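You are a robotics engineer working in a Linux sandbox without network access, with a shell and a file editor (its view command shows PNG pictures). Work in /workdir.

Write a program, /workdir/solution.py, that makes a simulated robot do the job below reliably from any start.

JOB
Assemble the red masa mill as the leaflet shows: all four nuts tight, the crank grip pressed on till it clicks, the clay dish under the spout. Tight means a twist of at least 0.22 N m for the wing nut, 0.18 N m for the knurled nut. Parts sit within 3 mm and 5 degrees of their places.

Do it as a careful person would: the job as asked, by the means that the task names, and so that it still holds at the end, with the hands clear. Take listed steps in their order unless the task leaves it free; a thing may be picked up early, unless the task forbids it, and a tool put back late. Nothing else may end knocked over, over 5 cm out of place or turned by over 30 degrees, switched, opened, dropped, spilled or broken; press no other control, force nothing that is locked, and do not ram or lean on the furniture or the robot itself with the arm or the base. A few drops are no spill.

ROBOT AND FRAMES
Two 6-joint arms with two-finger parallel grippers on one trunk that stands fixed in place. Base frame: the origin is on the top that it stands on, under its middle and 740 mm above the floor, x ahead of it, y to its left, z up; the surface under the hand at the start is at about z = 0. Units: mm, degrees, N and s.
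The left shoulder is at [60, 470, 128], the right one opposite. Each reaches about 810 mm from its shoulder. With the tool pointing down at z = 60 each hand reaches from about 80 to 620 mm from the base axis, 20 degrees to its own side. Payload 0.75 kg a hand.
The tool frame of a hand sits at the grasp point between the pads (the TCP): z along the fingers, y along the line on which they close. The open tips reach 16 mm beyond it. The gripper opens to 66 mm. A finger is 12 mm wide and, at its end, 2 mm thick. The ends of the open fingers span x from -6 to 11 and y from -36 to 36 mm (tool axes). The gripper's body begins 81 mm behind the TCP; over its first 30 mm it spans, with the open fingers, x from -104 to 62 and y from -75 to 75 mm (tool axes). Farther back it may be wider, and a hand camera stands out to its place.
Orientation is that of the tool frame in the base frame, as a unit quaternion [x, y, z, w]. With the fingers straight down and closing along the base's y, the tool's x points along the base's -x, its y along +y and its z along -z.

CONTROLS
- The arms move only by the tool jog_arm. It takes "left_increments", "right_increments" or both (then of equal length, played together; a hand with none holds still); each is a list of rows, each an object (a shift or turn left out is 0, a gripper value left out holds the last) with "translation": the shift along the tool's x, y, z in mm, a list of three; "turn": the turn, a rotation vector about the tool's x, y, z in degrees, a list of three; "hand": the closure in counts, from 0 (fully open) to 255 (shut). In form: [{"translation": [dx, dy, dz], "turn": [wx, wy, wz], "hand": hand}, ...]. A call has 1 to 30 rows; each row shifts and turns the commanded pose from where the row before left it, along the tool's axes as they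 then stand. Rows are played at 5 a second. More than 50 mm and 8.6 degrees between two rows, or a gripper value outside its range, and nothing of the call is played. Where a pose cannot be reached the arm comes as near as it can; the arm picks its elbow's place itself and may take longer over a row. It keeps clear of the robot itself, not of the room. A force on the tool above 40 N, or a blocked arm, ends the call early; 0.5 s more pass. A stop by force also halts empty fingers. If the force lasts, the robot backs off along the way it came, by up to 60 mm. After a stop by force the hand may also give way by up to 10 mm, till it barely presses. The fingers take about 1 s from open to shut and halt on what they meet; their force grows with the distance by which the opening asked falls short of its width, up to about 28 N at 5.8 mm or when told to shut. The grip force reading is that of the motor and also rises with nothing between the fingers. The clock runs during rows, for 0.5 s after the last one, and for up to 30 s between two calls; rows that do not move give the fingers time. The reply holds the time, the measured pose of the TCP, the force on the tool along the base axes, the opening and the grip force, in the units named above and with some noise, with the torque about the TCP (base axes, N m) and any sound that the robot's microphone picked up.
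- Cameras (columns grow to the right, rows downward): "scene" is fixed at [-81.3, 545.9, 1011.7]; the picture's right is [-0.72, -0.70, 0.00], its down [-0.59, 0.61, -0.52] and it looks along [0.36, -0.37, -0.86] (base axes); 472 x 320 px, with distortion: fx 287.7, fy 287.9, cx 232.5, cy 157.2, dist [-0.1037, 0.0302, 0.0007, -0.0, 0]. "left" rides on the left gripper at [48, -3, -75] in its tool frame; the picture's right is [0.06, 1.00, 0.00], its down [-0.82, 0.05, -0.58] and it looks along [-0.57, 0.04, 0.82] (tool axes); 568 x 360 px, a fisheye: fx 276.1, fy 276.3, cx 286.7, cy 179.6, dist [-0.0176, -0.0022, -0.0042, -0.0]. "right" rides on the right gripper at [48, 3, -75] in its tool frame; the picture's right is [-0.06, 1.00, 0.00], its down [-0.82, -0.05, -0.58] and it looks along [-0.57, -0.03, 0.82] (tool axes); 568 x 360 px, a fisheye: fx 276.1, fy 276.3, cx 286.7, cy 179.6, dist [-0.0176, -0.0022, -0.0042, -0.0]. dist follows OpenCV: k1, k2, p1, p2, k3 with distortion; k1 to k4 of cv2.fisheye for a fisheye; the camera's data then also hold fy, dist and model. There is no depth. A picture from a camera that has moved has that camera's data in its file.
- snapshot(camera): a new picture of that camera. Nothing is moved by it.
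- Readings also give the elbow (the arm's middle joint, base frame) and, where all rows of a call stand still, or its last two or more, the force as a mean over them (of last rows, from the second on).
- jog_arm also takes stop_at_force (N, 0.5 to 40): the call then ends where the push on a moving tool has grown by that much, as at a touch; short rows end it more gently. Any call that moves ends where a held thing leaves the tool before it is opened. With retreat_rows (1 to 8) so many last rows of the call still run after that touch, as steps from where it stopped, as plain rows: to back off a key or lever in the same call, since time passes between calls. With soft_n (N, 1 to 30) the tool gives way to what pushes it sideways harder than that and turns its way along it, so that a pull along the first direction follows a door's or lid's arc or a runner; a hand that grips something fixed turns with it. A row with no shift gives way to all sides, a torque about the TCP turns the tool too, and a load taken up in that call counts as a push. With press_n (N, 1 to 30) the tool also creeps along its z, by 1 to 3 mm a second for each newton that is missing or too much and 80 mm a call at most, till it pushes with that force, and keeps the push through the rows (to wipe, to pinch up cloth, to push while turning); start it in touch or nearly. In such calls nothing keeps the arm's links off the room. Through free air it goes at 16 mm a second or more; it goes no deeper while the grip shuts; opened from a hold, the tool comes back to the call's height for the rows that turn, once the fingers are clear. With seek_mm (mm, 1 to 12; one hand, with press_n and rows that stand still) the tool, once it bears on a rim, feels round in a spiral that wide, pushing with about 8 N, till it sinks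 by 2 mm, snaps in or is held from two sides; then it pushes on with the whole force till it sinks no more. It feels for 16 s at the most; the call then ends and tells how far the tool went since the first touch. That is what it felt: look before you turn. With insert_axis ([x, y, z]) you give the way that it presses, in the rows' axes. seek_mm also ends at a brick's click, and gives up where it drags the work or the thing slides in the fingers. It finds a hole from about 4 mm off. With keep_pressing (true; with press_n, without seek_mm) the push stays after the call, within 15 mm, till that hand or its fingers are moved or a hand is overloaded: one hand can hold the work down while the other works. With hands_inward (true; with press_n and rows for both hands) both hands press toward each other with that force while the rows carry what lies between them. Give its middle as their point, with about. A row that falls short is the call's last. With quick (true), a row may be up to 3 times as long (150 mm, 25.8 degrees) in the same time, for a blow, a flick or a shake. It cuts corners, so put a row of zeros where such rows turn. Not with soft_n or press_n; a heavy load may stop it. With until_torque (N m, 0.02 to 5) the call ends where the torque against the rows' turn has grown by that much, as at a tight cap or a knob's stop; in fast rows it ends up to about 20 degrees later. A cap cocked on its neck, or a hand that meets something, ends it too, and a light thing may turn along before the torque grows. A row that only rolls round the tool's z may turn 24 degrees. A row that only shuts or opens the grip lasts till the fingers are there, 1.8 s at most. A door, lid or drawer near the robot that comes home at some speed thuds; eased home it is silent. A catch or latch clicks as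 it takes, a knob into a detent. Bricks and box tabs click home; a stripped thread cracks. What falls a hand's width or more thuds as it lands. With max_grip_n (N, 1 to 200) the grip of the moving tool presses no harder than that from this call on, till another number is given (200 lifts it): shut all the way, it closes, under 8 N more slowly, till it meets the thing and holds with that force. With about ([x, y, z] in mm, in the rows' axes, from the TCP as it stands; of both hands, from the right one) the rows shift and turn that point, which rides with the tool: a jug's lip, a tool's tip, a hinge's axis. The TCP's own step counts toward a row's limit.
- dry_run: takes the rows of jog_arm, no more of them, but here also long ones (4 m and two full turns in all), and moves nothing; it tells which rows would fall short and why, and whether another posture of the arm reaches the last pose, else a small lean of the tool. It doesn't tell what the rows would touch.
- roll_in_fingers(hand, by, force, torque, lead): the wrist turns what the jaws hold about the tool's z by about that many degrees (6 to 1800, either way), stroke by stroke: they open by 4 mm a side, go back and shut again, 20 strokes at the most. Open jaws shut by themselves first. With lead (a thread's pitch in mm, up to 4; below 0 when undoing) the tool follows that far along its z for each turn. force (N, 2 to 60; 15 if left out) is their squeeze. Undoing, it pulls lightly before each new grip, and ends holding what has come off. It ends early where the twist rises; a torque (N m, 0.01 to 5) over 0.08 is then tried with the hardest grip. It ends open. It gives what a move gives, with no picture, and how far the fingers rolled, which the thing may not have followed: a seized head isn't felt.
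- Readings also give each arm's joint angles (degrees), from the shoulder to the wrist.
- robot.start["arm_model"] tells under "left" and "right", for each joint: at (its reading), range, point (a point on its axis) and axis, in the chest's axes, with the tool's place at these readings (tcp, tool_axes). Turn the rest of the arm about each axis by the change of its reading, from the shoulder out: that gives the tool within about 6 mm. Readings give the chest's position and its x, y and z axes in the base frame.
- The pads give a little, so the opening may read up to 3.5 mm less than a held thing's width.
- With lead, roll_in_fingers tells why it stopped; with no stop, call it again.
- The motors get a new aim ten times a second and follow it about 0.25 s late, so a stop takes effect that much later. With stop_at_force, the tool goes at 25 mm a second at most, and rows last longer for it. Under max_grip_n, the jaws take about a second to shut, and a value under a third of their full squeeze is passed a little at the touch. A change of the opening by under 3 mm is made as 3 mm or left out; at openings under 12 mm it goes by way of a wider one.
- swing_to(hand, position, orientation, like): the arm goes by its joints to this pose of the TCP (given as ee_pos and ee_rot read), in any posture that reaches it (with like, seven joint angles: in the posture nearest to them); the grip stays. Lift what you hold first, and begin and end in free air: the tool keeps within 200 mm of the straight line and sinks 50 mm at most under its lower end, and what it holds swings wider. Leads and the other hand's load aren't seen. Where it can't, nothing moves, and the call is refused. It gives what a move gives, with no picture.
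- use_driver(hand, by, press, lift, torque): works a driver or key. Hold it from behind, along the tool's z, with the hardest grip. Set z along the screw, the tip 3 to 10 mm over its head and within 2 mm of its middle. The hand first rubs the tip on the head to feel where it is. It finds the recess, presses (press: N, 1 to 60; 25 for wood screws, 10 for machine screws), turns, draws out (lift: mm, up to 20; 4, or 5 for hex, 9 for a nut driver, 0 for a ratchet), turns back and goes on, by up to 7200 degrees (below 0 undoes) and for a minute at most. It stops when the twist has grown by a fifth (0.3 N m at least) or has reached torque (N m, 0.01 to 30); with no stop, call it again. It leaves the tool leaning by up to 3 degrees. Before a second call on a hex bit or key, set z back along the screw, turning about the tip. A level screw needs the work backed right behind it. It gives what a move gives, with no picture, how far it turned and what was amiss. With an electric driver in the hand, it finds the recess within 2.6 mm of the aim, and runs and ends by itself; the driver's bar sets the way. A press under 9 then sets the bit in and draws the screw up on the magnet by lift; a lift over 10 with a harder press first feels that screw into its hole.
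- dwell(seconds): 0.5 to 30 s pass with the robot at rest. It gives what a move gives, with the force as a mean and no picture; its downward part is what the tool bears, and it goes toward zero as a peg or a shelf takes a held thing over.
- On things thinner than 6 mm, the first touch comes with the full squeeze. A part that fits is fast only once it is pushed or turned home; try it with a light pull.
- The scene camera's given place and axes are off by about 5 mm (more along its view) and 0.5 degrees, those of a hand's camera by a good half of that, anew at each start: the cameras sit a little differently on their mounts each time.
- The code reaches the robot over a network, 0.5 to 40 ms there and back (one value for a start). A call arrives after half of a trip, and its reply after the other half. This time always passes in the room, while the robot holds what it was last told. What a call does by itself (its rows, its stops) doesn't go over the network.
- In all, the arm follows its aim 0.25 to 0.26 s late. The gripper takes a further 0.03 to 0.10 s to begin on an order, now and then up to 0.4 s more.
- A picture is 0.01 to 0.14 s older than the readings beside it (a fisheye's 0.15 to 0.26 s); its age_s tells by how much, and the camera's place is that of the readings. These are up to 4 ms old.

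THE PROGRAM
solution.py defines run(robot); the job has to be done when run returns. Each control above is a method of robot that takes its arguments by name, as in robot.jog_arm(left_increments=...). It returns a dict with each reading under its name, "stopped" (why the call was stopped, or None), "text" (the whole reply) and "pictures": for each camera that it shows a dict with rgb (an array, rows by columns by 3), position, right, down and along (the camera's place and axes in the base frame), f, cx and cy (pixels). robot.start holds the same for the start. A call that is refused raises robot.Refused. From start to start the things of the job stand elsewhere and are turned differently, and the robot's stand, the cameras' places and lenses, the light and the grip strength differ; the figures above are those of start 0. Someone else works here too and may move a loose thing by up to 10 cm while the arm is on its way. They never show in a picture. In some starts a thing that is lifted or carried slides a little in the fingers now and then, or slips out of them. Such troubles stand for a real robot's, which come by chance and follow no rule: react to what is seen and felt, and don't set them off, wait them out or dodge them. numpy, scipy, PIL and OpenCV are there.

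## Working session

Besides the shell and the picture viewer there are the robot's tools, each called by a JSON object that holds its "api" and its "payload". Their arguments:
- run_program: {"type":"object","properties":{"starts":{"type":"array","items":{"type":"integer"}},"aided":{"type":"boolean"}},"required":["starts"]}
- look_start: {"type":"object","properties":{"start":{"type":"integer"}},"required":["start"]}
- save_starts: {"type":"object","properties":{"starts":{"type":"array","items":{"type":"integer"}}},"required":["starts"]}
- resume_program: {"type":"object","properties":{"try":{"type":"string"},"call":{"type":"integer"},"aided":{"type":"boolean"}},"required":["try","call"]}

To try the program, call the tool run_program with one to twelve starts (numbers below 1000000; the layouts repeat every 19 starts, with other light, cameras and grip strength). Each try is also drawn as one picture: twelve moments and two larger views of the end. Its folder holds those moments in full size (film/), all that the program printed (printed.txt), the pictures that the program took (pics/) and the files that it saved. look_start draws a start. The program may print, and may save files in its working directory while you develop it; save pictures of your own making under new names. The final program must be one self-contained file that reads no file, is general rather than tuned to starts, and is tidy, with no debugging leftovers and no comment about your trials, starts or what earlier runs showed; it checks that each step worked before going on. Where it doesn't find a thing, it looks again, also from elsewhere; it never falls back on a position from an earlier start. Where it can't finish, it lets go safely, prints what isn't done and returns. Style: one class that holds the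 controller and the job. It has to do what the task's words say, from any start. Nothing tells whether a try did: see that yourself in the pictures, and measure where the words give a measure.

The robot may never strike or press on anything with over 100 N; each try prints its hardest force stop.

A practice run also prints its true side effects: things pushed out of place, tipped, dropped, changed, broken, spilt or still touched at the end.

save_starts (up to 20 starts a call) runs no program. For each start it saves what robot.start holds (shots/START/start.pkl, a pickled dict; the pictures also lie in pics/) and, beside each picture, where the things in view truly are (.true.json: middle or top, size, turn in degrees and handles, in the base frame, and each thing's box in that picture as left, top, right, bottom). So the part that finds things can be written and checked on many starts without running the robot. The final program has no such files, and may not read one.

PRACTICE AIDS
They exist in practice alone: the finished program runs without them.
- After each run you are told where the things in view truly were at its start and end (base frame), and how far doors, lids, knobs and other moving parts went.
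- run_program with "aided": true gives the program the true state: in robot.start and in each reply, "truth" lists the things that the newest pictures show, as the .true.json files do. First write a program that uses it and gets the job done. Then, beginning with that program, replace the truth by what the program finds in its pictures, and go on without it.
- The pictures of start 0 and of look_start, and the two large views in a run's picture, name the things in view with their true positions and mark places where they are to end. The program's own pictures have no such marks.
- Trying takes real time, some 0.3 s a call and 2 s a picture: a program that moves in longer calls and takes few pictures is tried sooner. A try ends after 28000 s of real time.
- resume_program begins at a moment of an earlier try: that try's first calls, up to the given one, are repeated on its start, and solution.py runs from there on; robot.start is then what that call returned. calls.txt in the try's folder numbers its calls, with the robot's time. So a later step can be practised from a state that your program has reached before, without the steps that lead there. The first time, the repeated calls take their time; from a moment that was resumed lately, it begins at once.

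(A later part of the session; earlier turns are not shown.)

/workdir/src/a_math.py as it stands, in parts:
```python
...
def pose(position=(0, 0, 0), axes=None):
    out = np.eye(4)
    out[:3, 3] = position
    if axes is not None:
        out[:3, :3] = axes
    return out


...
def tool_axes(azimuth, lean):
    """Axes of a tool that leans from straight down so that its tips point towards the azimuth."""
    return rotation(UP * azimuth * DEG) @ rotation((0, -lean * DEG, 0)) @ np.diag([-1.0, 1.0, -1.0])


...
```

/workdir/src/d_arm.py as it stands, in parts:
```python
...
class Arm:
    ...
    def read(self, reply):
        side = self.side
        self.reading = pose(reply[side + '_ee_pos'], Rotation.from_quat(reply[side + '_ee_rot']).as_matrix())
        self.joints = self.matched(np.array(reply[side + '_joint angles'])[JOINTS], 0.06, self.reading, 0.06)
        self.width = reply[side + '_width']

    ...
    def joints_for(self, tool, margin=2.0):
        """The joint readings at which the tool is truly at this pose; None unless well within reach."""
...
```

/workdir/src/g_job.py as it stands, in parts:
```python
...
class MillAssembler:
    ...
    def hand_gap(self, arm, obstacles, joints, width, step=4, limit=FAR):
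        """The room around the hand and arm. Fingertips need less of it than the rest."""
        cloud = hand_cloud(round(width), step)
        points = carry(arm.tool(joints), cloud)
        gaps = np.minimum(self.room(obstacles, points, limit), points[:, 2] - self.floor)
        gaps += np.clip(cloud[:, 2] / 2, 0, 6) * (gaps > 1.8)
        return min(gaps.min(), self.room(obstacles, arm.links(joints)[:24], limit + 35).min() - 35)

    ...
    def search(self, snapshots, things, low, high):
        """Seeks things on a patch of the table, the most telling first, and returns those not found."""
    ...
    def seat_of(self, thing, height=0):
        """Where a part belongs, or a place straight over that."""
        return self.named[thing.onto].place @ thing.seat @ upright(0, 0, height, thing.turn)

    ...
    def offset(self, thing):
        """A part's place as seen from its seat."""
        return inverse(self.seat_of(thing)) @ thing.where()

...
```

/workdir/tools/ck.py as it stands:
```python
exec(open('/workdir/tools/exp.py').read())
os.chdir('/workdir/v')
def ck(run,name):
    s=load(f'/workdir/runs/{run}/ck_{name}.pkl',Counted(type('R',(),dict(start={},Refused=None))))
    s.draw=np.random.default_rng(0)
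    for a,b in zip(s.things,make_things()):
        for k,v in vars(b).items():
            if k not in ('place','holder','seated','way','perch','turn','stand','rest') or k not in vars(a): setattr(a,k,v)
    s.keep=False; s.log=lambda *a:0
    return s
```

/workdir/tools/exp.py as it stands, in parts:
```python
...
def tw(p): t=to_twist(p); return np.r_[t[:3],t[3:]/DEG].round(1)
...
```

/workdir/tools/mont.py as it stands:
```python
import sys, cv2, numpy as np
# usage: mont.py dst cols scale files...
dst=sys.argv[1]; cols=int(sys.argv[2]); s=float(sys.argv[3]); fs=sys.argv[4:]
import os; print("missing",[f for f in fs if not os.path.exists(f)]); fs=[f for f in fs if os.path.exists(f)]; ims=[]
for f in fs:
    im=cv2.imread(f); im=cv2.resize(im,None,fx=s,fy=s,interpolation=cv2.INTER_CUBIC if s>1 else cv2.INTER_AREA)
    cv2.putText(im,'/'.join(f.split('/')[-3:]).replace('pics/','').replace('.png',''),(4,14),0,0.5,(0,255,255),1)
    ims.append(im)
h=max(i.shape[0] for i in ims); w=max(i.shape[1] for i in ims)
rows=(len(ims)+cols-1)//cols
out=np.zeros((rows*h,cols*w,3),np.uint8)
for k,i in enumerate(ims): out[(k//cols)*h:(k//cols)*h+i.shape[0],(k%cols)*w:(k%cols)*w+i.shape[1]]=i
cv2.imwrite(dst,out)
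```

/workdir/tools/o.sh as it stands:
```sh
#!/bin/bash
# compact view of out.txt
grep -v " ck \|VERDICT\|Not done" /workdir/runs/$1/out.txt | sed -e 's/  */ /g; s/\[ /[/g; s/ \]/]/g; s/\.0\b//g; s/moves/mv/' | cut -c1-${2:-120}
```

```bash
cd /workdir; for n in 11 12 13 14 15 16 17 18 20 24; do echo "== $n"; grep " gate\|RECOVER" runs/058_start$n/out.txt | grep -v RECOVER | sed -e 's/^\[[^]]*\] *gate //; s/ *\[.*//; s/moves /m/' | tr '\n' '|' | cut -c1-700; echo; done
```

```text
== 11
12 m8|21.5 m14|139 m10|74 m13|121 m10|56 m10|97 m6|32 m3|45 m12|22 m11|12 m8 10>8|12 m10 7>6|12 m6 11>6|

== 12
12 m9|21.5 m7|139 m10|74 m9|121 m14|56 m5|97 m5|32 m5|45 m10|22 m9|12 m5 7>7|12 m6 10>6|12 m7 6>6|20 m8|18 m9 16>11|34.7 m7|21.3 m7|14 m3|26.3 m5|10.7 m5|12.3 m124 11>11 11>11 11>11 11>13 11>10 10>11 11>11 11>11 11>10 10>11 11>11 11>3|9.3 m51 8>8 8>8 8>8 8>8 8>8 8>8 8>8 8>8 8>8 8>8 8>8 8>8|

== 13
12 m10 12>7|21.5 m13|139 m9|74 m4|121 m11|56 m9|97 m11|32 m5|45 m12|22 m6|12 m11 11>7|12 m13 5>5|12 m5 6>6|20 m8|18 m14 15>10|34.7 m9|21.3 m6|14 m2|26.3 m9|10.7 m8|12.3 m7|9.3 m9 5>5|20.6 m6|

== 14
12 m5|21.5 m9|139 m8|74 m5|121 m9|56 m9|97 m7|32 m9|45 m13|22 m7|12 m11 10>7|12 m6 7>7|12 m10 10>6|

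== 15
12 m7|21.5 m4|139 m5|74 m10|121 m13|56 m9|97 m3|32 m7|45 m15|22 m7|12 m7 7>7|12 m7 10>7|12 m5 6>6|20 m8 19>11|18 m11|34.7 m9|21.3 m6|14 m7 11>8|26.3 m7|10.7 m8|12.3 m12|9.3 m9 5>5|20.6 m13 18>15|

== 16
12 m6|21.5 m2|139 m8|74 m6|121 m9|56 m9|97 m6|32 m6|45 m10|22 m11|12 m11 6>8|12 m11 9>6|12 m6 10>6|20 m8 18>13|18 m5|34.7 m8|21.3 m4|14 m6|26.3 m7|10.7 m8|12.3 m16 12>3|9.3 m8 5>4|20.6 m10|

== 17
12 m5|21.5 m10|139 m10|74 m5|121 m14|56 m8|97 m10|32 m4|45 m14|22 m8|12 m10 10>8|12 m8 6>6|12 m6 6>6|20 m11|18 m11|34.7 m7|21.3 m5|14 m11 12>8|26.3 m7|10.7 m4|12.3 m8 13>7|9.3 m10 5>5|20.6 m9|

== 18
12 m8 11>5|21.5 m10|139 m8|74 m6|121 m9|56 m11|97 m6|32 m7|45 m10|22 m10|12 m11 8>8|12 m10 7>7|12 m12 10>6|20 m7|18 m11|34.7 m8|21.3 m3|14 m13 11>8|26.3 m10|10.7 m12|12.3 m12|9.3 m8 5>5|20.6 m11|

== 20
12 m8|21.5 m8|139 m7|74 m5|121 m13|56 m4|97 m9|32 m10 30>25|45 m11|22 m11 22>17|12 m10 7>7|12 m25 10>10 10>10 10>10 9>8|12 m10 7>6|20 m11|18 m8|34.7 m7|21.3 m2|14 m7|26.3 m6|10.7 m9|12.3 m4|9.3 m9 5>5|20.6 m6|

== 24
12 m4|21.5 m16 21>15|139 m9|74 m9|121 m10|56 m8|97 m4|32 m9 31>27|45 m9|22 m8|12 m24 11>10 10>10 10>11 10>10 10>9|
```

```bash
cd /workdir; tools/o.sh 058_start24 150 | sed -n '/upper plate/,/FIND/p' | head -24; grep -n "" runs/058_start24/log.txt | sed -n '/# wing nut/,/RECOVER/p' | sed -e 's/  */ /g' | grep -v " mill " | cut -c1-150 | head -50
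```

```text
[275 453s] upper plate [447. 347.] l 1.9 -45@105 -> -45@-15 drop 0 
[299 499s] gate 45 mv 9 [-1.2 -1.7 37.3 -0. -0.3 0.4]
[309 508s] gate 22 mv 8 [-0. -0.4 15.4 -0.1 0. 0.1]
[311 510s] down -2 [-0.3 -0.2 0.9 0.2 0.1 0.1] [-1.3, 0.5, -0.6]
[315 512s] ratings [51 47 32]
[315 512s] inspect [0.4 -0.3 0.6 -0.2 -0. 0.6] [([389, 79], [94, 124], 151, 0)]
[315 512s] wing nut [147. -28.] l 5.7 30@172 -> 30@-90 drop 0 
[358 595s] gate 12 mv 24 11>10 10>10 10>11 10>10 10>9 [-0.6 1.2 9.5 0.3 -0.1 1.2]
[360 597s] down 4 [0.4 1.1 10.3 0.1 -0.1 -0.4] [-3.7, 2.8, -0.9]
[361 598s] SOUND jog_arm heard: thud ['heard']
[364 599s] ratings [15 14 11]
[367 607s] ratings [7 2 2]
[369 611s] ratings [16 7 7]
Trouble: the wing nut does not show on its seat
[369 611s] RECOVER {'put_back': False} [(65.8, None), (65.9, None)]
[373 614s] FIND wing nut
339:[315 512s] # wing nut [147. -28.] l 5.7 30@172 -> 30@-90 drop 0.0 
340:[319 523s] fit 319 l wing nut OK sup 0.62 n 135 sur 1.3 d [-1.4 2.3 -1.9 0. 0. 2.1] dist 141
341:[328 533s] fit 328 l wing nut OK sup 0.53 n 137 sur 0.5 d [ 0.7 0.4 -0.9 0.3 0.5 -1.1] dist 100
342:[328 533s] held 12.5 [-0.2 0.1 0.3 0.2 0.4 -0.9]
345:[332 543s] fit 331 l wing nut OK sup 0.56 n 139 sur 0.4 d [ 0.3 0.1 -0.3 0.1 0.2 -0.5] dist 99
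346:[332 543s] fit 332 r wing nut OK sup 0.36 n 69 sur 0.5 d [ 0.2 0.3 -0. 0.1 0. 0. ] dist 243
349:[338 548s] fit 337 l wing nut OK sup 0.53 n 139 sur 0.4 d [ 0.3 0.1 -0.1 0.2 0.5 -0.1] dist 100
350:[338 548s] fit 338 r wing nut REJ sup 0.30 n 70 sur -1.0 d [ 0.1 -0. -0.2 -0. -0. -0.1] dist 250
351:[344 555s] lower 5 [ 0.2 0.4 16.1 -0. 0. -0.2] -> [ 2. 2.5 10.5 0.4 -0.6 0.2] [ 0.8 -0.1 9.7]
352:[346 562s] lower 5 [ 0.4 1.1 10.8 0.5 -0.2 0.1] -> [ 0.2 1.4 10.4 0.5 -0.2 0.1] [-0.2 1.2 7.2]
353:[346 562s] rub 1 10.5 -> 10.4
354:[348 569s] lower 5 [ 1. 1.1 12.5 0.5 -0.2 -0.1] -> [ 0.7 1.9 10.4 0.6 -0.3 -0.1] [-1.2 1.9 6.4]
355:[348 569s] rub 2 10.4 -> 10.4
356:[350 576s] lower 5 [ 0.5 1.3 11.3 0.6 -0.3 0.2] -> [ 0.1 0.8 10.5 0.5 -0.2 -0. ] [-2.9 2.3 5.6]
357:[350 576s] rub 3.2 10.4 -> 10.5
358:[354 581s] lower 5 [-0.3 0.6 15.6 -0.3 0.1 0.9] -> [-0.4 2.4 10.4 0.2 -0.1 1.3] [0.7 1.1 7. ]
359:[356 588s] lower 5 [ 0.7 1. 12.9 0.4 -0.1 1.2] -> [ 0.7 2.2 10.1 0.3 -0.6 1.3] [0.5 1. 6.4]
360:[356 588s] rub 1 10.4 -> 10.1
361:[358 595s] lower 5 [-0.6 0.8 11. 0.3 -0.2 1.1] -> [-0.6 1.2 9.5 0.3 -0.1 1.2] [-1.2 1.4 3.7]
362:[358 595s] rub 2 10.1 -> 9.5
363:[358 595s] # gate 12 moves 24 11>10 10>10 10>11 10>10 10>9 [-0.6 1.2 9.5 0.3 -0.1 1.2]
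364:[359 596s] lower 4.0 [-0.6 1.2 9.5 0.3 -0.1 1.2] -> [-0.5 1.4 9.4 0.6 -0.1 -0. ] [-5.4 5.5 3.1]
365:[360 597s] lower 8.4 [-0.5 1.4 9.4 0.6 -0.1 -0. ] -> [ 0.4 1.1 10.3 0.1 -0.1 -0.4] [-3.7 2.8 -0.9]
366:[360 597s] # down 4 [ 0.4 1.1 10.3 0.1 -0.1 -0.4] [-3.7, 2.8, -0.9]
367:[361 598s] jog_arm None {"left joints allow a turn about the tool's z of": [110.0, -240.0], 'heard': 'thud'} left joints allow a turn about the to
370:[364 599s] # ratings [15 14 11]
372:[367 607s] # ratings [7 2 2]
374:[369 611s] # ratings [16 7 7]
375:[369 611s] # RECOVER {'put_back': False} [(65.8, None), (65.9, None)]
383:[397 651s] # wing nut [ 525. -151.] r 10.4 45@-4 -> 45@75 drop 0.0 
384:[401 663s] fit 401 r wing nut REJ sup 0.20 n 142 sur -1.0 d [ 2.2 1.5 -1.4 0.1 0. -6. ] dist 139
385:[401 663s] # FIND wing nut
386:[406 670s] fit 406 r wing nut REJ sup 0.22 n 78 sur -1.0 d [ 1.5 0.1 -0.2 -0. -0. 0.8] dist 289
387:[406 670s] fit 404 r wing nut REJ sup 0.21 n 74 sur -1.0 d [ 0.8 -2.4 -0. -0. -0. 0.9] dist 291
388:[406 670s] # found [ 526. -151.5 0. ] yaw 175.6 tilt 0.0
389:[406 670s] # wing nut [ 526. -152.] r 10.4 45@-4 -> 45@75 drop 0.0 
390:[409 677s] fit 409 r wing nut REJ sup 0.21 n 137 sur -1.0 d [ 3.8 1.1 -1.5 0. 0. -6.9] dist 138
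391:[409 677s] # FIND wing nut
392:[414 684s] fit 414 r wing nut REJ sup 0.21 n 78 sur -1.0 d [-0.3 1.2 -0.1 0. -0. -0. ] dist 289
393:[414 684s] fit 412 r wing nut REJ sup 0.21 n 71 sur -1.0 d [ 0.4 -2.4 0. -0. 0. 0.9] dist 291
394:[414 684s] # found [ 525.2 -150.8 0. ] yaw 175.6 tilt 0.0
395:[414 684s] # wing nut [ 525. -151.] r 10.4 45@-4 -> 45@75 drop 0.0 
396:[417 691s] fit 417 r wing nut REJ sup 0.17 n 129 sur -1.0 d [ 3.4 -2.6 -1.4 0. -0. -0.7] dist 138
397:[417 691s] # FIND wing nut
398:[422 698s] fit 422 r wing nut REJ sup 0.21 n 78 sur -1.0 d [ 0.8 0.3 -0.1 0. -0. 0.4] dist 289
399:[422 698s] fit 420 r wing nut REJ sup 0.21 n 71 sur -1.0 d [ 0.9 -2.5 -0. -0. -0. 0.7] dist 292
400:[422 698s] # found [ 526. -151.5 0. ] yaw 175.6 tilt 0.0
401:[422 698s] # wing nut [ 526. -152.] r 10.4 45@-4 -> 45@75 drop 0.0 
402:[425 705s] fit 425 r wing nut REJ sup 0.21 n 123 sur -1.0 d [ 5.2 -3.8 -2.5 0. -0. -0.7] dist 137
403:[425 705s] # FIND wing nut
```

```bash
cd /workdir; ls runs/058_start24/fits | grep -i "033[0-9]"; grep -n "" runs/058_start12/log.txt | sed -n '/# washer/,/RECOVER/p' | sed -e 's/  */ /g; s/^[0-9]*://' | grep -v " mill \| rub " | cut -c1-130 | awk '/lower/{n++; if(n%4!=1) next} {print}' | head -90
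```

```text
0331_mill.jpg
0331_wing_nut.jpg
0332_mill.jpg
0332_wing_nut.jpg
0337_mill.jpg
0337_wing_nut.jpg
0338_mill.jpg
0338_wing_nut.jpg
[819 1431s] # washer [ 117. -183.] r 10.3 40@180 -> 40@58 drop 4.0 
[823 1443s] fit 823 r washer OK sup 0.72 n 96 sur 1.1 d [ 0. -2.5 -1.7 -0.1 -0. 0. ] dist 138
[829 1450s] fit 829 r washer OK sup 0.67 n 97 sur 1.5 d [-0.6 -0. 0.6 0.7 -3.5 -0. ] dist 97
[829 1450s] held 21.3 [ 0. -0. 0.2 0.5 -2.9 -0.4]
[834 1461s] fit 833 r spindle REJ sup 0.29 n 22 sur -1.0 d [-0.2 -0. 0.1 0.1 -0.1 -0. ] dist 253
[834 1461s] fit 834 l spindle REJ sup 0.28 n 20 sur -1.0 d [-0.3 -0.3 0.1 0.1 -0. -0. ] dist 334
[834 1461s] fit 833 r washer OK sup 0.57 n 101 sur 1.4 d [ 0. 0.2 -0.5 0.1 1.1 0. ] dist 97
[834 1461s] fit 834 l washer OK sup 0.61 n 56 sur 1.1 d [-1.5 0.2 -0.9 -0. 0.5 0. ] dist 198
[839 1465s] fit 838 r spindle hidden
[839 1465s] fit 839 l spindle hidden
[839 1465s] fit 838 r washer OK sup 0.59 n 99 sur 0.4 d [ 0. 0.1 -0.1 -0.1 0.7 -0. ] dist 98
[839 1465s] fit 839 l washer OK sup 0.43 n 56 sur 0.4 d [-0.3 0. -0.1 -0. -0. 0. ] dist 205
[846 1472s] lower 5.3 [-0.3 0.9 17.5 -0.2 -0.1 0. ] -> [-0.7 0. 10.8 0.2 0.5 0.1] [3.5 3.8 1.4]
[859 1501s] lower 5.3 [-0.7 0.1 16.1 -0.2 0. -0.1] -> [-0.8 0.1 10.9 -0.1 0.9 -0.1] [3.4 5.7 3.5]
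[870 1525s] fit 869 r spindle REJ sup 0.31 n 15 sur -1.0 d [-0.1 -0. 0. 0.1 -0.2 -0. ] dist 246
[870 1525s] fit 870 l spindle OK sup 0.52 n 16 sur 2.3 d [-0.2 -0.2 -0.1 0.7 -0.2 -0.1] dist 332
[870 1525s] fit 869 r washer OK sup 0.57 n 101 sur 0.2 d [-0.1 -0. -0.1 -0.1 0.2 -0. ] dist 98
[870 1525s] fit 870 l washer OK sup 0.51 n 58 sur 0.6 d [-0.4 0.2 -0.1 0. -0.2 0. ] dist 202
[878 1534s] lower 5.3 [ 0.6 -0.3 15.9 -0.2 -0.8 0.2] -> [-1.1 -0.2 10.7 0.1 0.7 0.2] [4.6 6. 3.6]
[893 1564s] lower 5.3 [-0.1 0.9 14.5 -0. -0.5 0.2] -> [-1.6 0.6 11. -0.1 0.9 0.2] [5. 6.6 2. ]
[906 1590s] fit 905 r spindle hidden
[906 1590s] fit 906 l spindle hidden
[906 1590s] fit 905 r washer OK sup 0.58 n 101 sur 0.2 d [-0.1 0. -0.1 -0.1 -0.3 -0. ] dist 99
[906 1590s] fit 906 l washer OK sup 0.47 n 56 sur 0.4 d [-0.1 0.2 0.1 -0.1 -0. 0. ] dist 201
[913 1597s] lower 5.3 [-1.5 0.2 16.7 -0. -0.3 0.1] -> [-1.8 0.1 10.9 0.1 0.8 0.1] [4.4 6.9 2.9]
[928 1628s] lower 5.3 [ 0.8 -0.9 18.4 -0.2 0.2 -0.1] -> [ 1. -1.4 11. 0.1 1. 0. ] [3.1 6.2 4.1]
[940 1654s] fit 939 r spindle hidden
[940 1654s] fit 940 l spindle hidden
[940 1654s] fit 939 r washer OK sup 0.53 n 101 sur 0.2 d [-0. 0. -0.1 -0.1 -0.1 -0. ] dist 99
[940 1654s] fit 940 l washer OK sup 0.46 n 57 sur 0.2 d [-0. 0.1 0. -0.1 -0.1 0. ] dist 202
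[947 1662s] lower 5.3 [ 0.8 1.3 14.5 -0. -0.2 -0.1] -> [ 0.8 1.4 10.9 -0. 0.5 -0. ] [3.9 6.7 4.7]
[962 1691s] lower 5.3 [-2.1 -1.8 15.4 -0. 0.6 0.1] -> [ 0.2 -1.6 10.8 -0. 0.4 0.1] [4.1 6.3 4.7]
[966 1705s] # gate 12.3 moves 124 11>11 11>11 11>11 11>13 11>10 10>11 11>11 11>11 11>10 10>11 11>11 11>3 [ 0.2 -0.8 3.3 0.1 -0.4 0
[967 1706s] # down 4.0 [ 0.1 -0.3 2.2 -0.1 -0.4 0.2] [4.1, 6.7, 1.9]
[971 1708s] # ratings [36 31 20]
[971 1708s] fit 970 l washer OK sup 0.36 n 58 sur 0.9 d [-0.2 -0.3 -0.6 0. -0. -0. ] dist 209
[971 1708s] fit 971 r washer REJ sup 0.29 n 96 sur -1.0 d [ 1. 0.8 -0.7 -0.1 0.1 0. ] dist 116
[971 1708s] # inspect [-0.2 -0.3 -0.5 0. -0. 0. ] [([396.0, 92.0], [218.0, 223.0], 171.0, 4)]
[971 1708s] # ck 25 call 971 cpu 236 real 3514
[971 1708s] # knurled nut [266. 34.] l 3.4 -10@60 -> -11@-109 drop 0.0 
[975 1720s] fit 975 l knurled nut OK sup 0.57 n 98 sur 0.3 d [ 0.7 -0.3 -1.2 -0. 0. 0.1] dist 152
[982 1728s] fit 982 l knurled nut OK sup 0.45 n 106 sur 1.2 d [-0.2 -0.3 -0.2 -2.6 1.1 0. ] dist 111
[982 1728s] held 26.9 [-0. 0.1 1. -2.1 1.1 0.1]
[988 1741s] fit 987 l spindle hidden
[988 1741s] fit 988 r spindle OK sup 0.42 n 36 sur 1.7 d [ 0.4 0.2 0. -0.1 0.5 0.1] dist 321
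[988 1741s] fit 987 l knurled nut OK sup 0.38 n 109 sur 0.7 d [-0. 0.3 -0.1 0.1 -0.5 -0.2] dist 111
[988 1741s] fit 988 r knurled nut OK sup 0.43 n 49 sur 2.0 d [ 0.5 -0.1 2.4 0.2 -0.1 0. ] dist 212
[991 1743s] fit 990 l spindle hidden
[991 1743s] fit 991 r spindle REJ sup 0.31 n 28 sur -1.0 d [ 0.1 -0. 0.1 0.1 -0. 0. ] dist 321
[991 1743s] fit 990 l knurled nut OK sup 0.45 n 111 sur 1.2 d [ 0.2 0.5 0.2 -0.1 0.1 -0.1] dist 109
[991 1743s] fit 991 r knurled nut OK sup 0.49 n 52 sur 0.8 d [ 0.3 -0.3 0.1 0. -0.2 -0. ] dist 217
[996 1759s] lower 2.3 [ 2.3 -0.9 8.4 0.3 0. 0. ] -> [ 1.9 -0.2 8. 0.7 0. -0.1] [ 1.2 -0.9 12.3]
[1004 1783s] lower 2.3 [ 0.8 -0.8 8.7 0.2 0.2 0. ] -> [0. 0.6 8.2 0.6 0.2 0.1] [ 0.4 -0.3 13.5]
[1009 1791s] fit 1008 l spindle hidden
[1009 1791s] fit 1009 r spindle OK sup 0.46 n 26 sur 0.3 d [ 0. -0. 0.1 0. 0.1 0. ] dist 318
[1009 1791s] fit 1008 l knurled nut REJ sup 0.25 n 108 sur -1.0 d [ 0. -0.2 -0.1 0.2 -0.1 -0. ] dist 109
[1009 1791s] fit 1009 r knurled nut OK sup 0.57 n 54 sur 0.5 d [ 0.1 -0.1 0.2 0.2 -0. -0. ] dist 215
[1020 1812s] lower 2.3 [ 1.1 -2.3 8.2 0.7 0.5 -0.1] -> [ 0.7 -1.5 8. 0.5 0.2 -0.2] [-5.1 5.6 2.1]
[1034 1842s] lower 2.3 [ 3.9 -1.6 8.4 0.1 0.1 0.1] -> [2.2 0.7 8.3 0.3 0.3 0. ] [-4.7 4.2 3.6]
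[1040 1851s] fit 1039 l spindle hidden
[1040 1851s] fit 1040 r spindle REJ sup 0.32 n 36 sur -1.0 d [-0. -0. -0. -0. 0. 0.] dist 317
[1040 1851s] fit 1039 l knurled nut REJ sup 0.30 n 109 sur -1.0 d [-0. -0.3 -0.1 0.2 0. -0.1] dist 109
[1040 1851s] fit 1040 r knurled nut OK sup 0.52 n 54 sur 0.7 d [ 0.1 0.1 -0.4 0.1 -0. -0. ] dist 214
[1045 1862s] # gate 9.3 moves 51 8>8 8>8 8>8 8>8 8>8 8>8 8>8 8>8 8>8 8>8 8>8 8>8 [ 0.4 -1.1 7.8 0.5 0.4 -0.2]
[1046 1862s] lower 3.0 [ 0.4 -1.1 7.8 0.5 0.4 -0.2] -> [ 0.5 -1.1 7.9 0.5 0.4 -0.2] [-2.5 3. 4.2]
[1047 1863s] # down 3 [ 0.6 -1.3 8. 0.2 0.3 -0.2] [-2.9, 3.7, -0.8]
[1051 1866s] # ratings [19 22 26]
[1055 1873s] # ratings [8 6 8]
[1057 1877s] # ratings [25 28 13]
[1057 1877s] # RECOVER {'put_back': False} [(65.9, None), (66.0, None)]
```

```bash
cd /workdir; F=runs/058_start12/fits; python3 tools/mont.py v/a.png 4 0.75 $F/0833_spindle.jpg $F/0834_spindle.jpg $F/0834_washer.jpg $F/0970_washer.jpg $F/0988_spindle.jpg $F/0991_knurled_nut.jpg $F/1009_spindle.jpg $F/1008_knurled_nut.jpg runs/058_start24/fits/0337_wing_nut.jpg runs/058_start24/fits/0338_wing_nut.jpg runs/058_start24/fits/0337_mill.jpg runs/058_start24/fits/0338_mill.jpg
```

```text
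missing []
```

View /workdir/v/a.png

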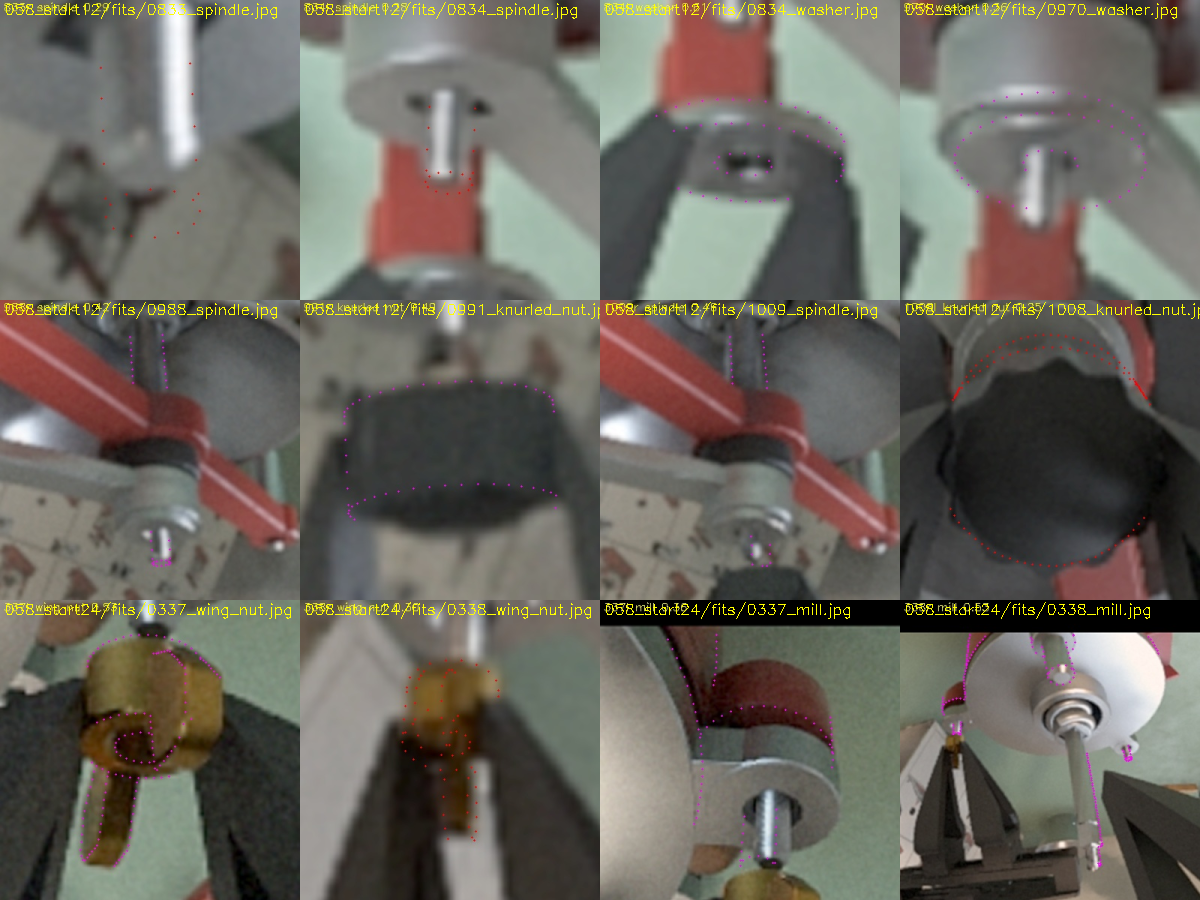

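```bash
cd /workdir; cat > tools/d6.py <<'EOF'
import re,sys,glob
for f in sorted(glob.glob(f'/workdir/runs/{sys.argv[1]}_*/log.txt')):
    L=open(f).read().split('\n'); cur=None; out=[]
    for l in L:
        m=re.search(r'# (wing nut|knurled nut|washer|crank grip|[a-z ]+?) \[.*\] [lr] [\d.]+ .*-> (\S+)',l)
        if m: cur=m.group(1); 
        if m and cur in sys.argv[2].split(','): out.append('\n   '+m.group(2)+':')
        if cur in sys.argv[2].split(','):
            m=re.search(r'lower \S+ \[(.*?)\] -> \[(.*?)\] \[(.*?)\]',l)
            if m:
                b=list(map(float,m.group(2).split())); F=list(map(float,m.group(3).split()))
                if len(out[-1])<95: out[-1]+=' (%.1f %.1f %.1f)'%tuple(b[:3])
    print(f.split('/')[-2],''.join(out))
EOF
python3 tools/d6.py 058 "wing nut"
```

```text
058_start11 
   10@-46: (1.9 0.5 9.7) (1.0 0.8 7.7) (0.0 0.5 5.0)
   0@-106: (-0.5 -0.3 7.2) (0.1 -0.4 6.1) (0.0 -0.5 6.2)
   10@44: (-0.1 -0.2 10.8) (-0.3 -0.5 6.3) (-0.5 -0.6 6.4)
058_start12 
   20@-30: (-0.9 -0.4 7.3) (-1.0 -0.4 7.1) (-0.3 -0.7 6.1)
   20@-30: (-0.5 -0.1 9.7) (0.3 -0.8 5.8) (0.3 -0.8 5.9)
   30@-30: (0.2 0.9 5.7) (0.2 0.6 5.8) (0.0 0.6 5.8)
058_start13 
   10@-45: (-1.7 -0.5 10.6) (-0.9 -0.9 7.0) (-0.9 -1.0 6.8)
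   -10@90: (-0.4 0.5 5.2) (-0.3 0.2 5.4) (-0.2 0.3 5.4)
   -10@15: (-0.2 1.3 6.4) (0.1 1.0 6.5) (0.1 1.0 6.3)
058_start14 
   30@-90: (-0.2 -2.1 10.1) (1.5 -1.9 6.7) (1.5 -1.9 6.9)
   -10@90: (-0.6 0.4 6.9) (-0.5 0.4 6.9) (-0.5 0.4 6.9)
   -10@15: (0.5 -1.4 10.0) (-0.1 -1.9 6.4) (-0.1 -1.9 6.4)
058_start15 
   10@-46: (-0.0 0.4 6.6) (-0.3 0.3 6.7) (-0.2 0.4 6.7)
   20@-31: (-0.8 0.3 9.6) (0.9 -0.2 6.9) (0.9 -0.3 6.2)
   0@-61: (-0.4 1.0 6.2) (-0.5 0.5 6.5) (-0.7 0.5 6.4)
058_start16 
   30@-89: (0.9 -1.5 5.8) (1.0 -1.4 7.6) (0.9 -1.6 6.2)
   -10@91: (0.3 -0.4 9.3) (0.2 0.7 5.6) (0.2 0.7 5.7)
   30@-29: (-1.4 0.4 10.0) (0.8 0.6 5.8) (0.6 0.8 5.6)
058_start17 
   40@-75: (-1.4 -0.5 9.8) (-0.6 -1.3 7.5) (-0.6 -1.2 6.7)
   10@0: (0.1 0.3 6.2) (0.2 0.5 6.2) (0.3 0.4 6.2)
   -20@15: (0.7 -1.9 6.0) (0.4 -1.4 6.0) (0.4 -1.4 6.0)
058_start18 
   10@-45: (-0.0 0.9 7.7) (-0.1 0.8 7.8) (0.2 0.8 7.6)
   -10@90: (1.6 -0.1 6.6) (1.5 -0.2 6.5) (1.7 -0.1 6.5)
   30@-30: (-0.4 0.5 9.6) (-1.4 0.2 6.2) (-1.3 0.2 6.2)
058_start20 
   20@-30: (0.2 -0.4 6.8) (-0.2 -0.4 6.7) (-0.1 -0.4 6.7)
   20@-30: (-2.8 -0.8 10.3) (-2.1 -1.0 9.9) (-2.0 -1.5 10.1) (-1.2 -1.5 9.9) (-3.2 -0.6 9.3) (-0.9 -0.8 8.2)
   30@-30: (-0.6 0.3 7.0) (-0.1 0.6 5.9) (-0.1 0.5 5.8)
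058_start24 
   30@-90: (2.0 2.5 10.5) (0.2 1.4 10.4) (0.7 1.9 10.4) (0.1 0.8 10.5) (-0.4 2.4 10.4) (0.7 2.2 10.1)
   45@75:
   45@75:
   45@75:
   45@75:
   45@75:
   45@75:
   45@75:
   45@75:
   45@75:
   45@75:
   0@15:
   0@15:
   0@15:
   0@15:
   0@15:
   0@15:
   0@15:
   0@15:
   0@15:
   0@15:
   10@-165:
   10@180:
   10@-165:
   10@180:
   10@150:
   10@180:
   10@-165:
   10@180:
   10@-165:
   10@180:
   0@-0:
   0@-30:
   0@-0:
   0@-30:
   0@-0:
   0@-30:
   0@-0:
   0@-30:
   0@-0:
   0@-30:
```

```bash
cd /workdir; tools/o.sh 058_start11 110 | sed -n '/wing nut/,$p' | tail -32 | head -24; grep " ck " runs/058_start11/out.txt | tail -8 | cut -c1-40; cat > tools/d7.py <<'EOF'
exec(open('/workdir/tools/ck.py').read())
def wp(s,arm,nut,point,width=42,stroke=220):
    obstacles=s.obstacles(arm,[nut]); res=[]
    for lean, azimuth in [(0, 0), *itertools.product(range(4, 25, 4), range(0, 360, 15))]:
        joints = arm.joints_for(pose(point, tool_axes(azimuth, lean)) @ pose(-TIP), 1)
        if joints is not None:
            rolls = [np.r_[joints[:5], roll] for roll in range(-170, 171, 10)]
            gaps = np.array([s.hand_gap(arm, obstacles, each, width, 4, 12) for each in rolls])
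            res.append(min((lean / 4 + 100 / max(gaps[end - stroke // 10:end + 1].min(), 0.1) ** 2 + (45 / joints[2]) ** 4,lean,azimuth,round(gaps[end - stroke // 10:end + 1].min(),1),round(joints[2]),rolls[end][5]) for end in range(stroke//10,len(rolls))))
    return [tuple(round(float(x),1) for x in r) for r in sorted(res)[:2]]
for a in sys.argv[1:]:
    run,k=a.split(':'); s=ck('058_start'+run,k); print(a,s.left.offsets,tw(s.offset(s.named['spindle'])))
    for nut in s.things[9:12]: print('  ',wp(s,s.left,nut,s.seat_of(nut,11)[:3,3]))
EOF
python3 tools/d7.py 11:11 11:14 11:15 13:14 17:14 12:14
```

```text
[324 517s] wing nut [225. 31.] l 2.6 10@2 -> 10@-46 drop 0 
[352 568s] gate 12 mv 8 10>8 [1. 0.8 7.7 0.2 -0.6 0.]
[353 569s] down 4 [0. 0.5 5. 0.1 0. 0.] [-1.1, 0.4, 1.5]
[357 572s] ratings [63 64 59]
[357 572s] inspect [0.3 0.9 6.6 -0.1 -0. -0.1] [([482, 90], [110, 129], -44, 0)]
[357 572s] wing nut [263. -41.] l 1.7 0@-26 -> 0@-106 drop 0 
[385 617s] gate 12 mv 10 7>6 [0.1 -0.4 6.1 -0.4 0. 0.]
[386 618s] down 4 [0. -0.5 6.2 -0.2 0.3 0.] [-2.4, 1.5, 2.2]
[390 620s] ratings [61 57 47]
[390 620s] inspect [-0.7 -0.3 6.3 -0. -0. -0.1] [([352, 165], [110, 129], -105, 0)]
[390 620s] wing nut [238. -191.] r 6 10@11 -> 10@44 drop 0 
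[414 659s] gate 12 mv 6 11>6 [-0.3 -0.5 6.3 -0.1 -0.2 0.1]
[415 660s] down 4 [-0.5 -0.6 6.4 -0.1 0.1 0.] [-4.1, -9.3, -0.3]
[419 662s] ratings [54 51 26]
[419 662s] inspect [-0.1 -0. 6.3 -0. -0. -2.6] [([352, 15], [110, 129], 42, 0)]
[537 961s] twist 0.25
[550 976s] twist 0.61
[580 1034s] twist 0.43
[610 1077s] twist 0.86
Trouble: there is no room to turn the wing nut
[613 1080s] RECOVER {'put_back': False} [(42.3, None), (21.3, None)]
Trouble: there is no room to turn the wing nut
[617 1089s] RECOVER {'put_back': True} [(52.4, None), (31.4, None)]
Trouble: there is no room to turn the wing nut
[419 662s] ck 11 call 419 cpu 112 real 1
[453 750s] ck 12 call 453 cpu 119 real 1
[484 834s] ck 13 call 484 cpu 128 real 1
[517 919s] ck 14 call 517 cpu 135 real 2
[553 979s] ck 15 call 553 cpu 139 real 2
[613 1080s] ck 16 call 613 cpu 148 real 
[629 1120s] ck 17 call 629 cpu 184 real 
[633 1132s] ck 18 call 633 cpu 184 real 
11:11 [ 1.98  0.53 -0.68 -4.04 -0.28 -3.63] [-0.2 -0.3  1.8  0.1 -0.5 -0.8]
   [(5.2, 12.0, 255.0, 9.4, 44.0, 160.0), (5.8, 8.0, 255.0, 6.9, 39.0, 160.0)]
   [(12.3, 24.0, 315.0, 4.0, 114.0, 170.0), (22.6, 24.0, 330.0, 2.5, 113.0, 50.0)]
   [(3690.8, 24.0, 285.0, 0.2, 83.0, 50.0), (10000.7, 0.0, 0.0, -32.9, 48.0, 50.0)]
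11:14 [ 1.98  0.53 -0.68 -4.04 -0.28 -3.63] [-0.2 -0.3  1.8  0.1 -0.5 -0.8]
   [(5.2, 12.0, 255.0, 9.4, 44.0, 120.0), (5.5, 8.0, 255.0, 7.3, 40.0, 120.0)]
   [(5.9, 20.0, 345.0, 10.4, 107.0, 50.0), (6.1, 16.0, 345.0, 6.9, 104.0, 50.0)]
   [(14.0, 8.0, 315.0, 2.9, 63.0, 50.0), (14.7, 8.0, 330.0, 2.8, 61.0, 50.0)]
11:15 [ 1.98  0.53 -0.68 -4.04 -0.28 -3.63] [-0.2 -0.3  1.8  0.1 -0.5 -0.8]
   [(5.2, 12.0, 255.0, 9.3, 44.0, 120.0), (5.6, 8.0, 255.0, 7.3, 39.0, 120.0)]
   [(5.9, 20.0, 345.0, 10.5, 107.0, 50.0), (6.0, 16.0, 345.0, 7.1, 104.0, 50.0)]
   [(12.7, 8.0, 330.0, 3.1, 61.0, 50.0), (13.8, 8.0, 315.0, 2.9, 63.0, 50.0)]
13:14 [ 0.01 -0.02  0.2  -0.85  0.16  3.03] [ 0.1 -0.   1.9 -0.3 -0.4 -1.2]
   [(4.9, 12.0, 255.0, 11.0, 44.0, 150.0), (5.1, 8.0, 255.0, 8.4, 39.0, 110.0)]
   [(6.0, 20.0, 0.0, 10.1, 104.0, 50.0), (6.3, 20.0, 345.0, 8.7, 107.0, 70.0)]
   [(5.4, 16.0, 345.0, 9.0, 68.0, 50.0), (5.6, 16.0, 0.0, 8.5, 64.0, 50.0)]
17:14 [-0.36 -0.48  0.43  0.58 -0.08  7.08] [ 0.  -0.7  1.2 -0.4  0.4 -2.6]
   [(4.8, 8.0, 255.0, 9.1, 40.0, 110.0), (5.1, 12.0, 255.0, 9.7, 44.0, 110.0)]
   [(6.2, 16.0, 0.0, 6.8, 101.0, 50.0), (6.2, 20.0, 0.0, 9.1, 103.0, 50.0)]
   [(5.4, 16.0, 345.0, 8.9, 68.0, 50.0), (5.8, 16.0, 330.0, 7.8, 71.0, 50.0)]
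12:14 [-0.64 -0.14  0.08  2.34  0.95 -0.57] [ 0.3 -0.3  1.7 -0.1  0.2  0.3]
   [(4.6, 8.0, 255.0, 9.3, 41.0, 120.0), (4.9, 12.0, 255.0, 10.2, 46.0, 150.0)]
   [(6.0, 20.0, 345.0, 10.2, 107.0, 50.0), (6.3, 20.0, 0.0, 8.9, 104.0, 50.0)]
   [(5.4, 16.0, 345.0, 9.0, 68.0, 50.0), (5.5, 12.0, 330.0, 6.7, 67.0, 50.0)]
```

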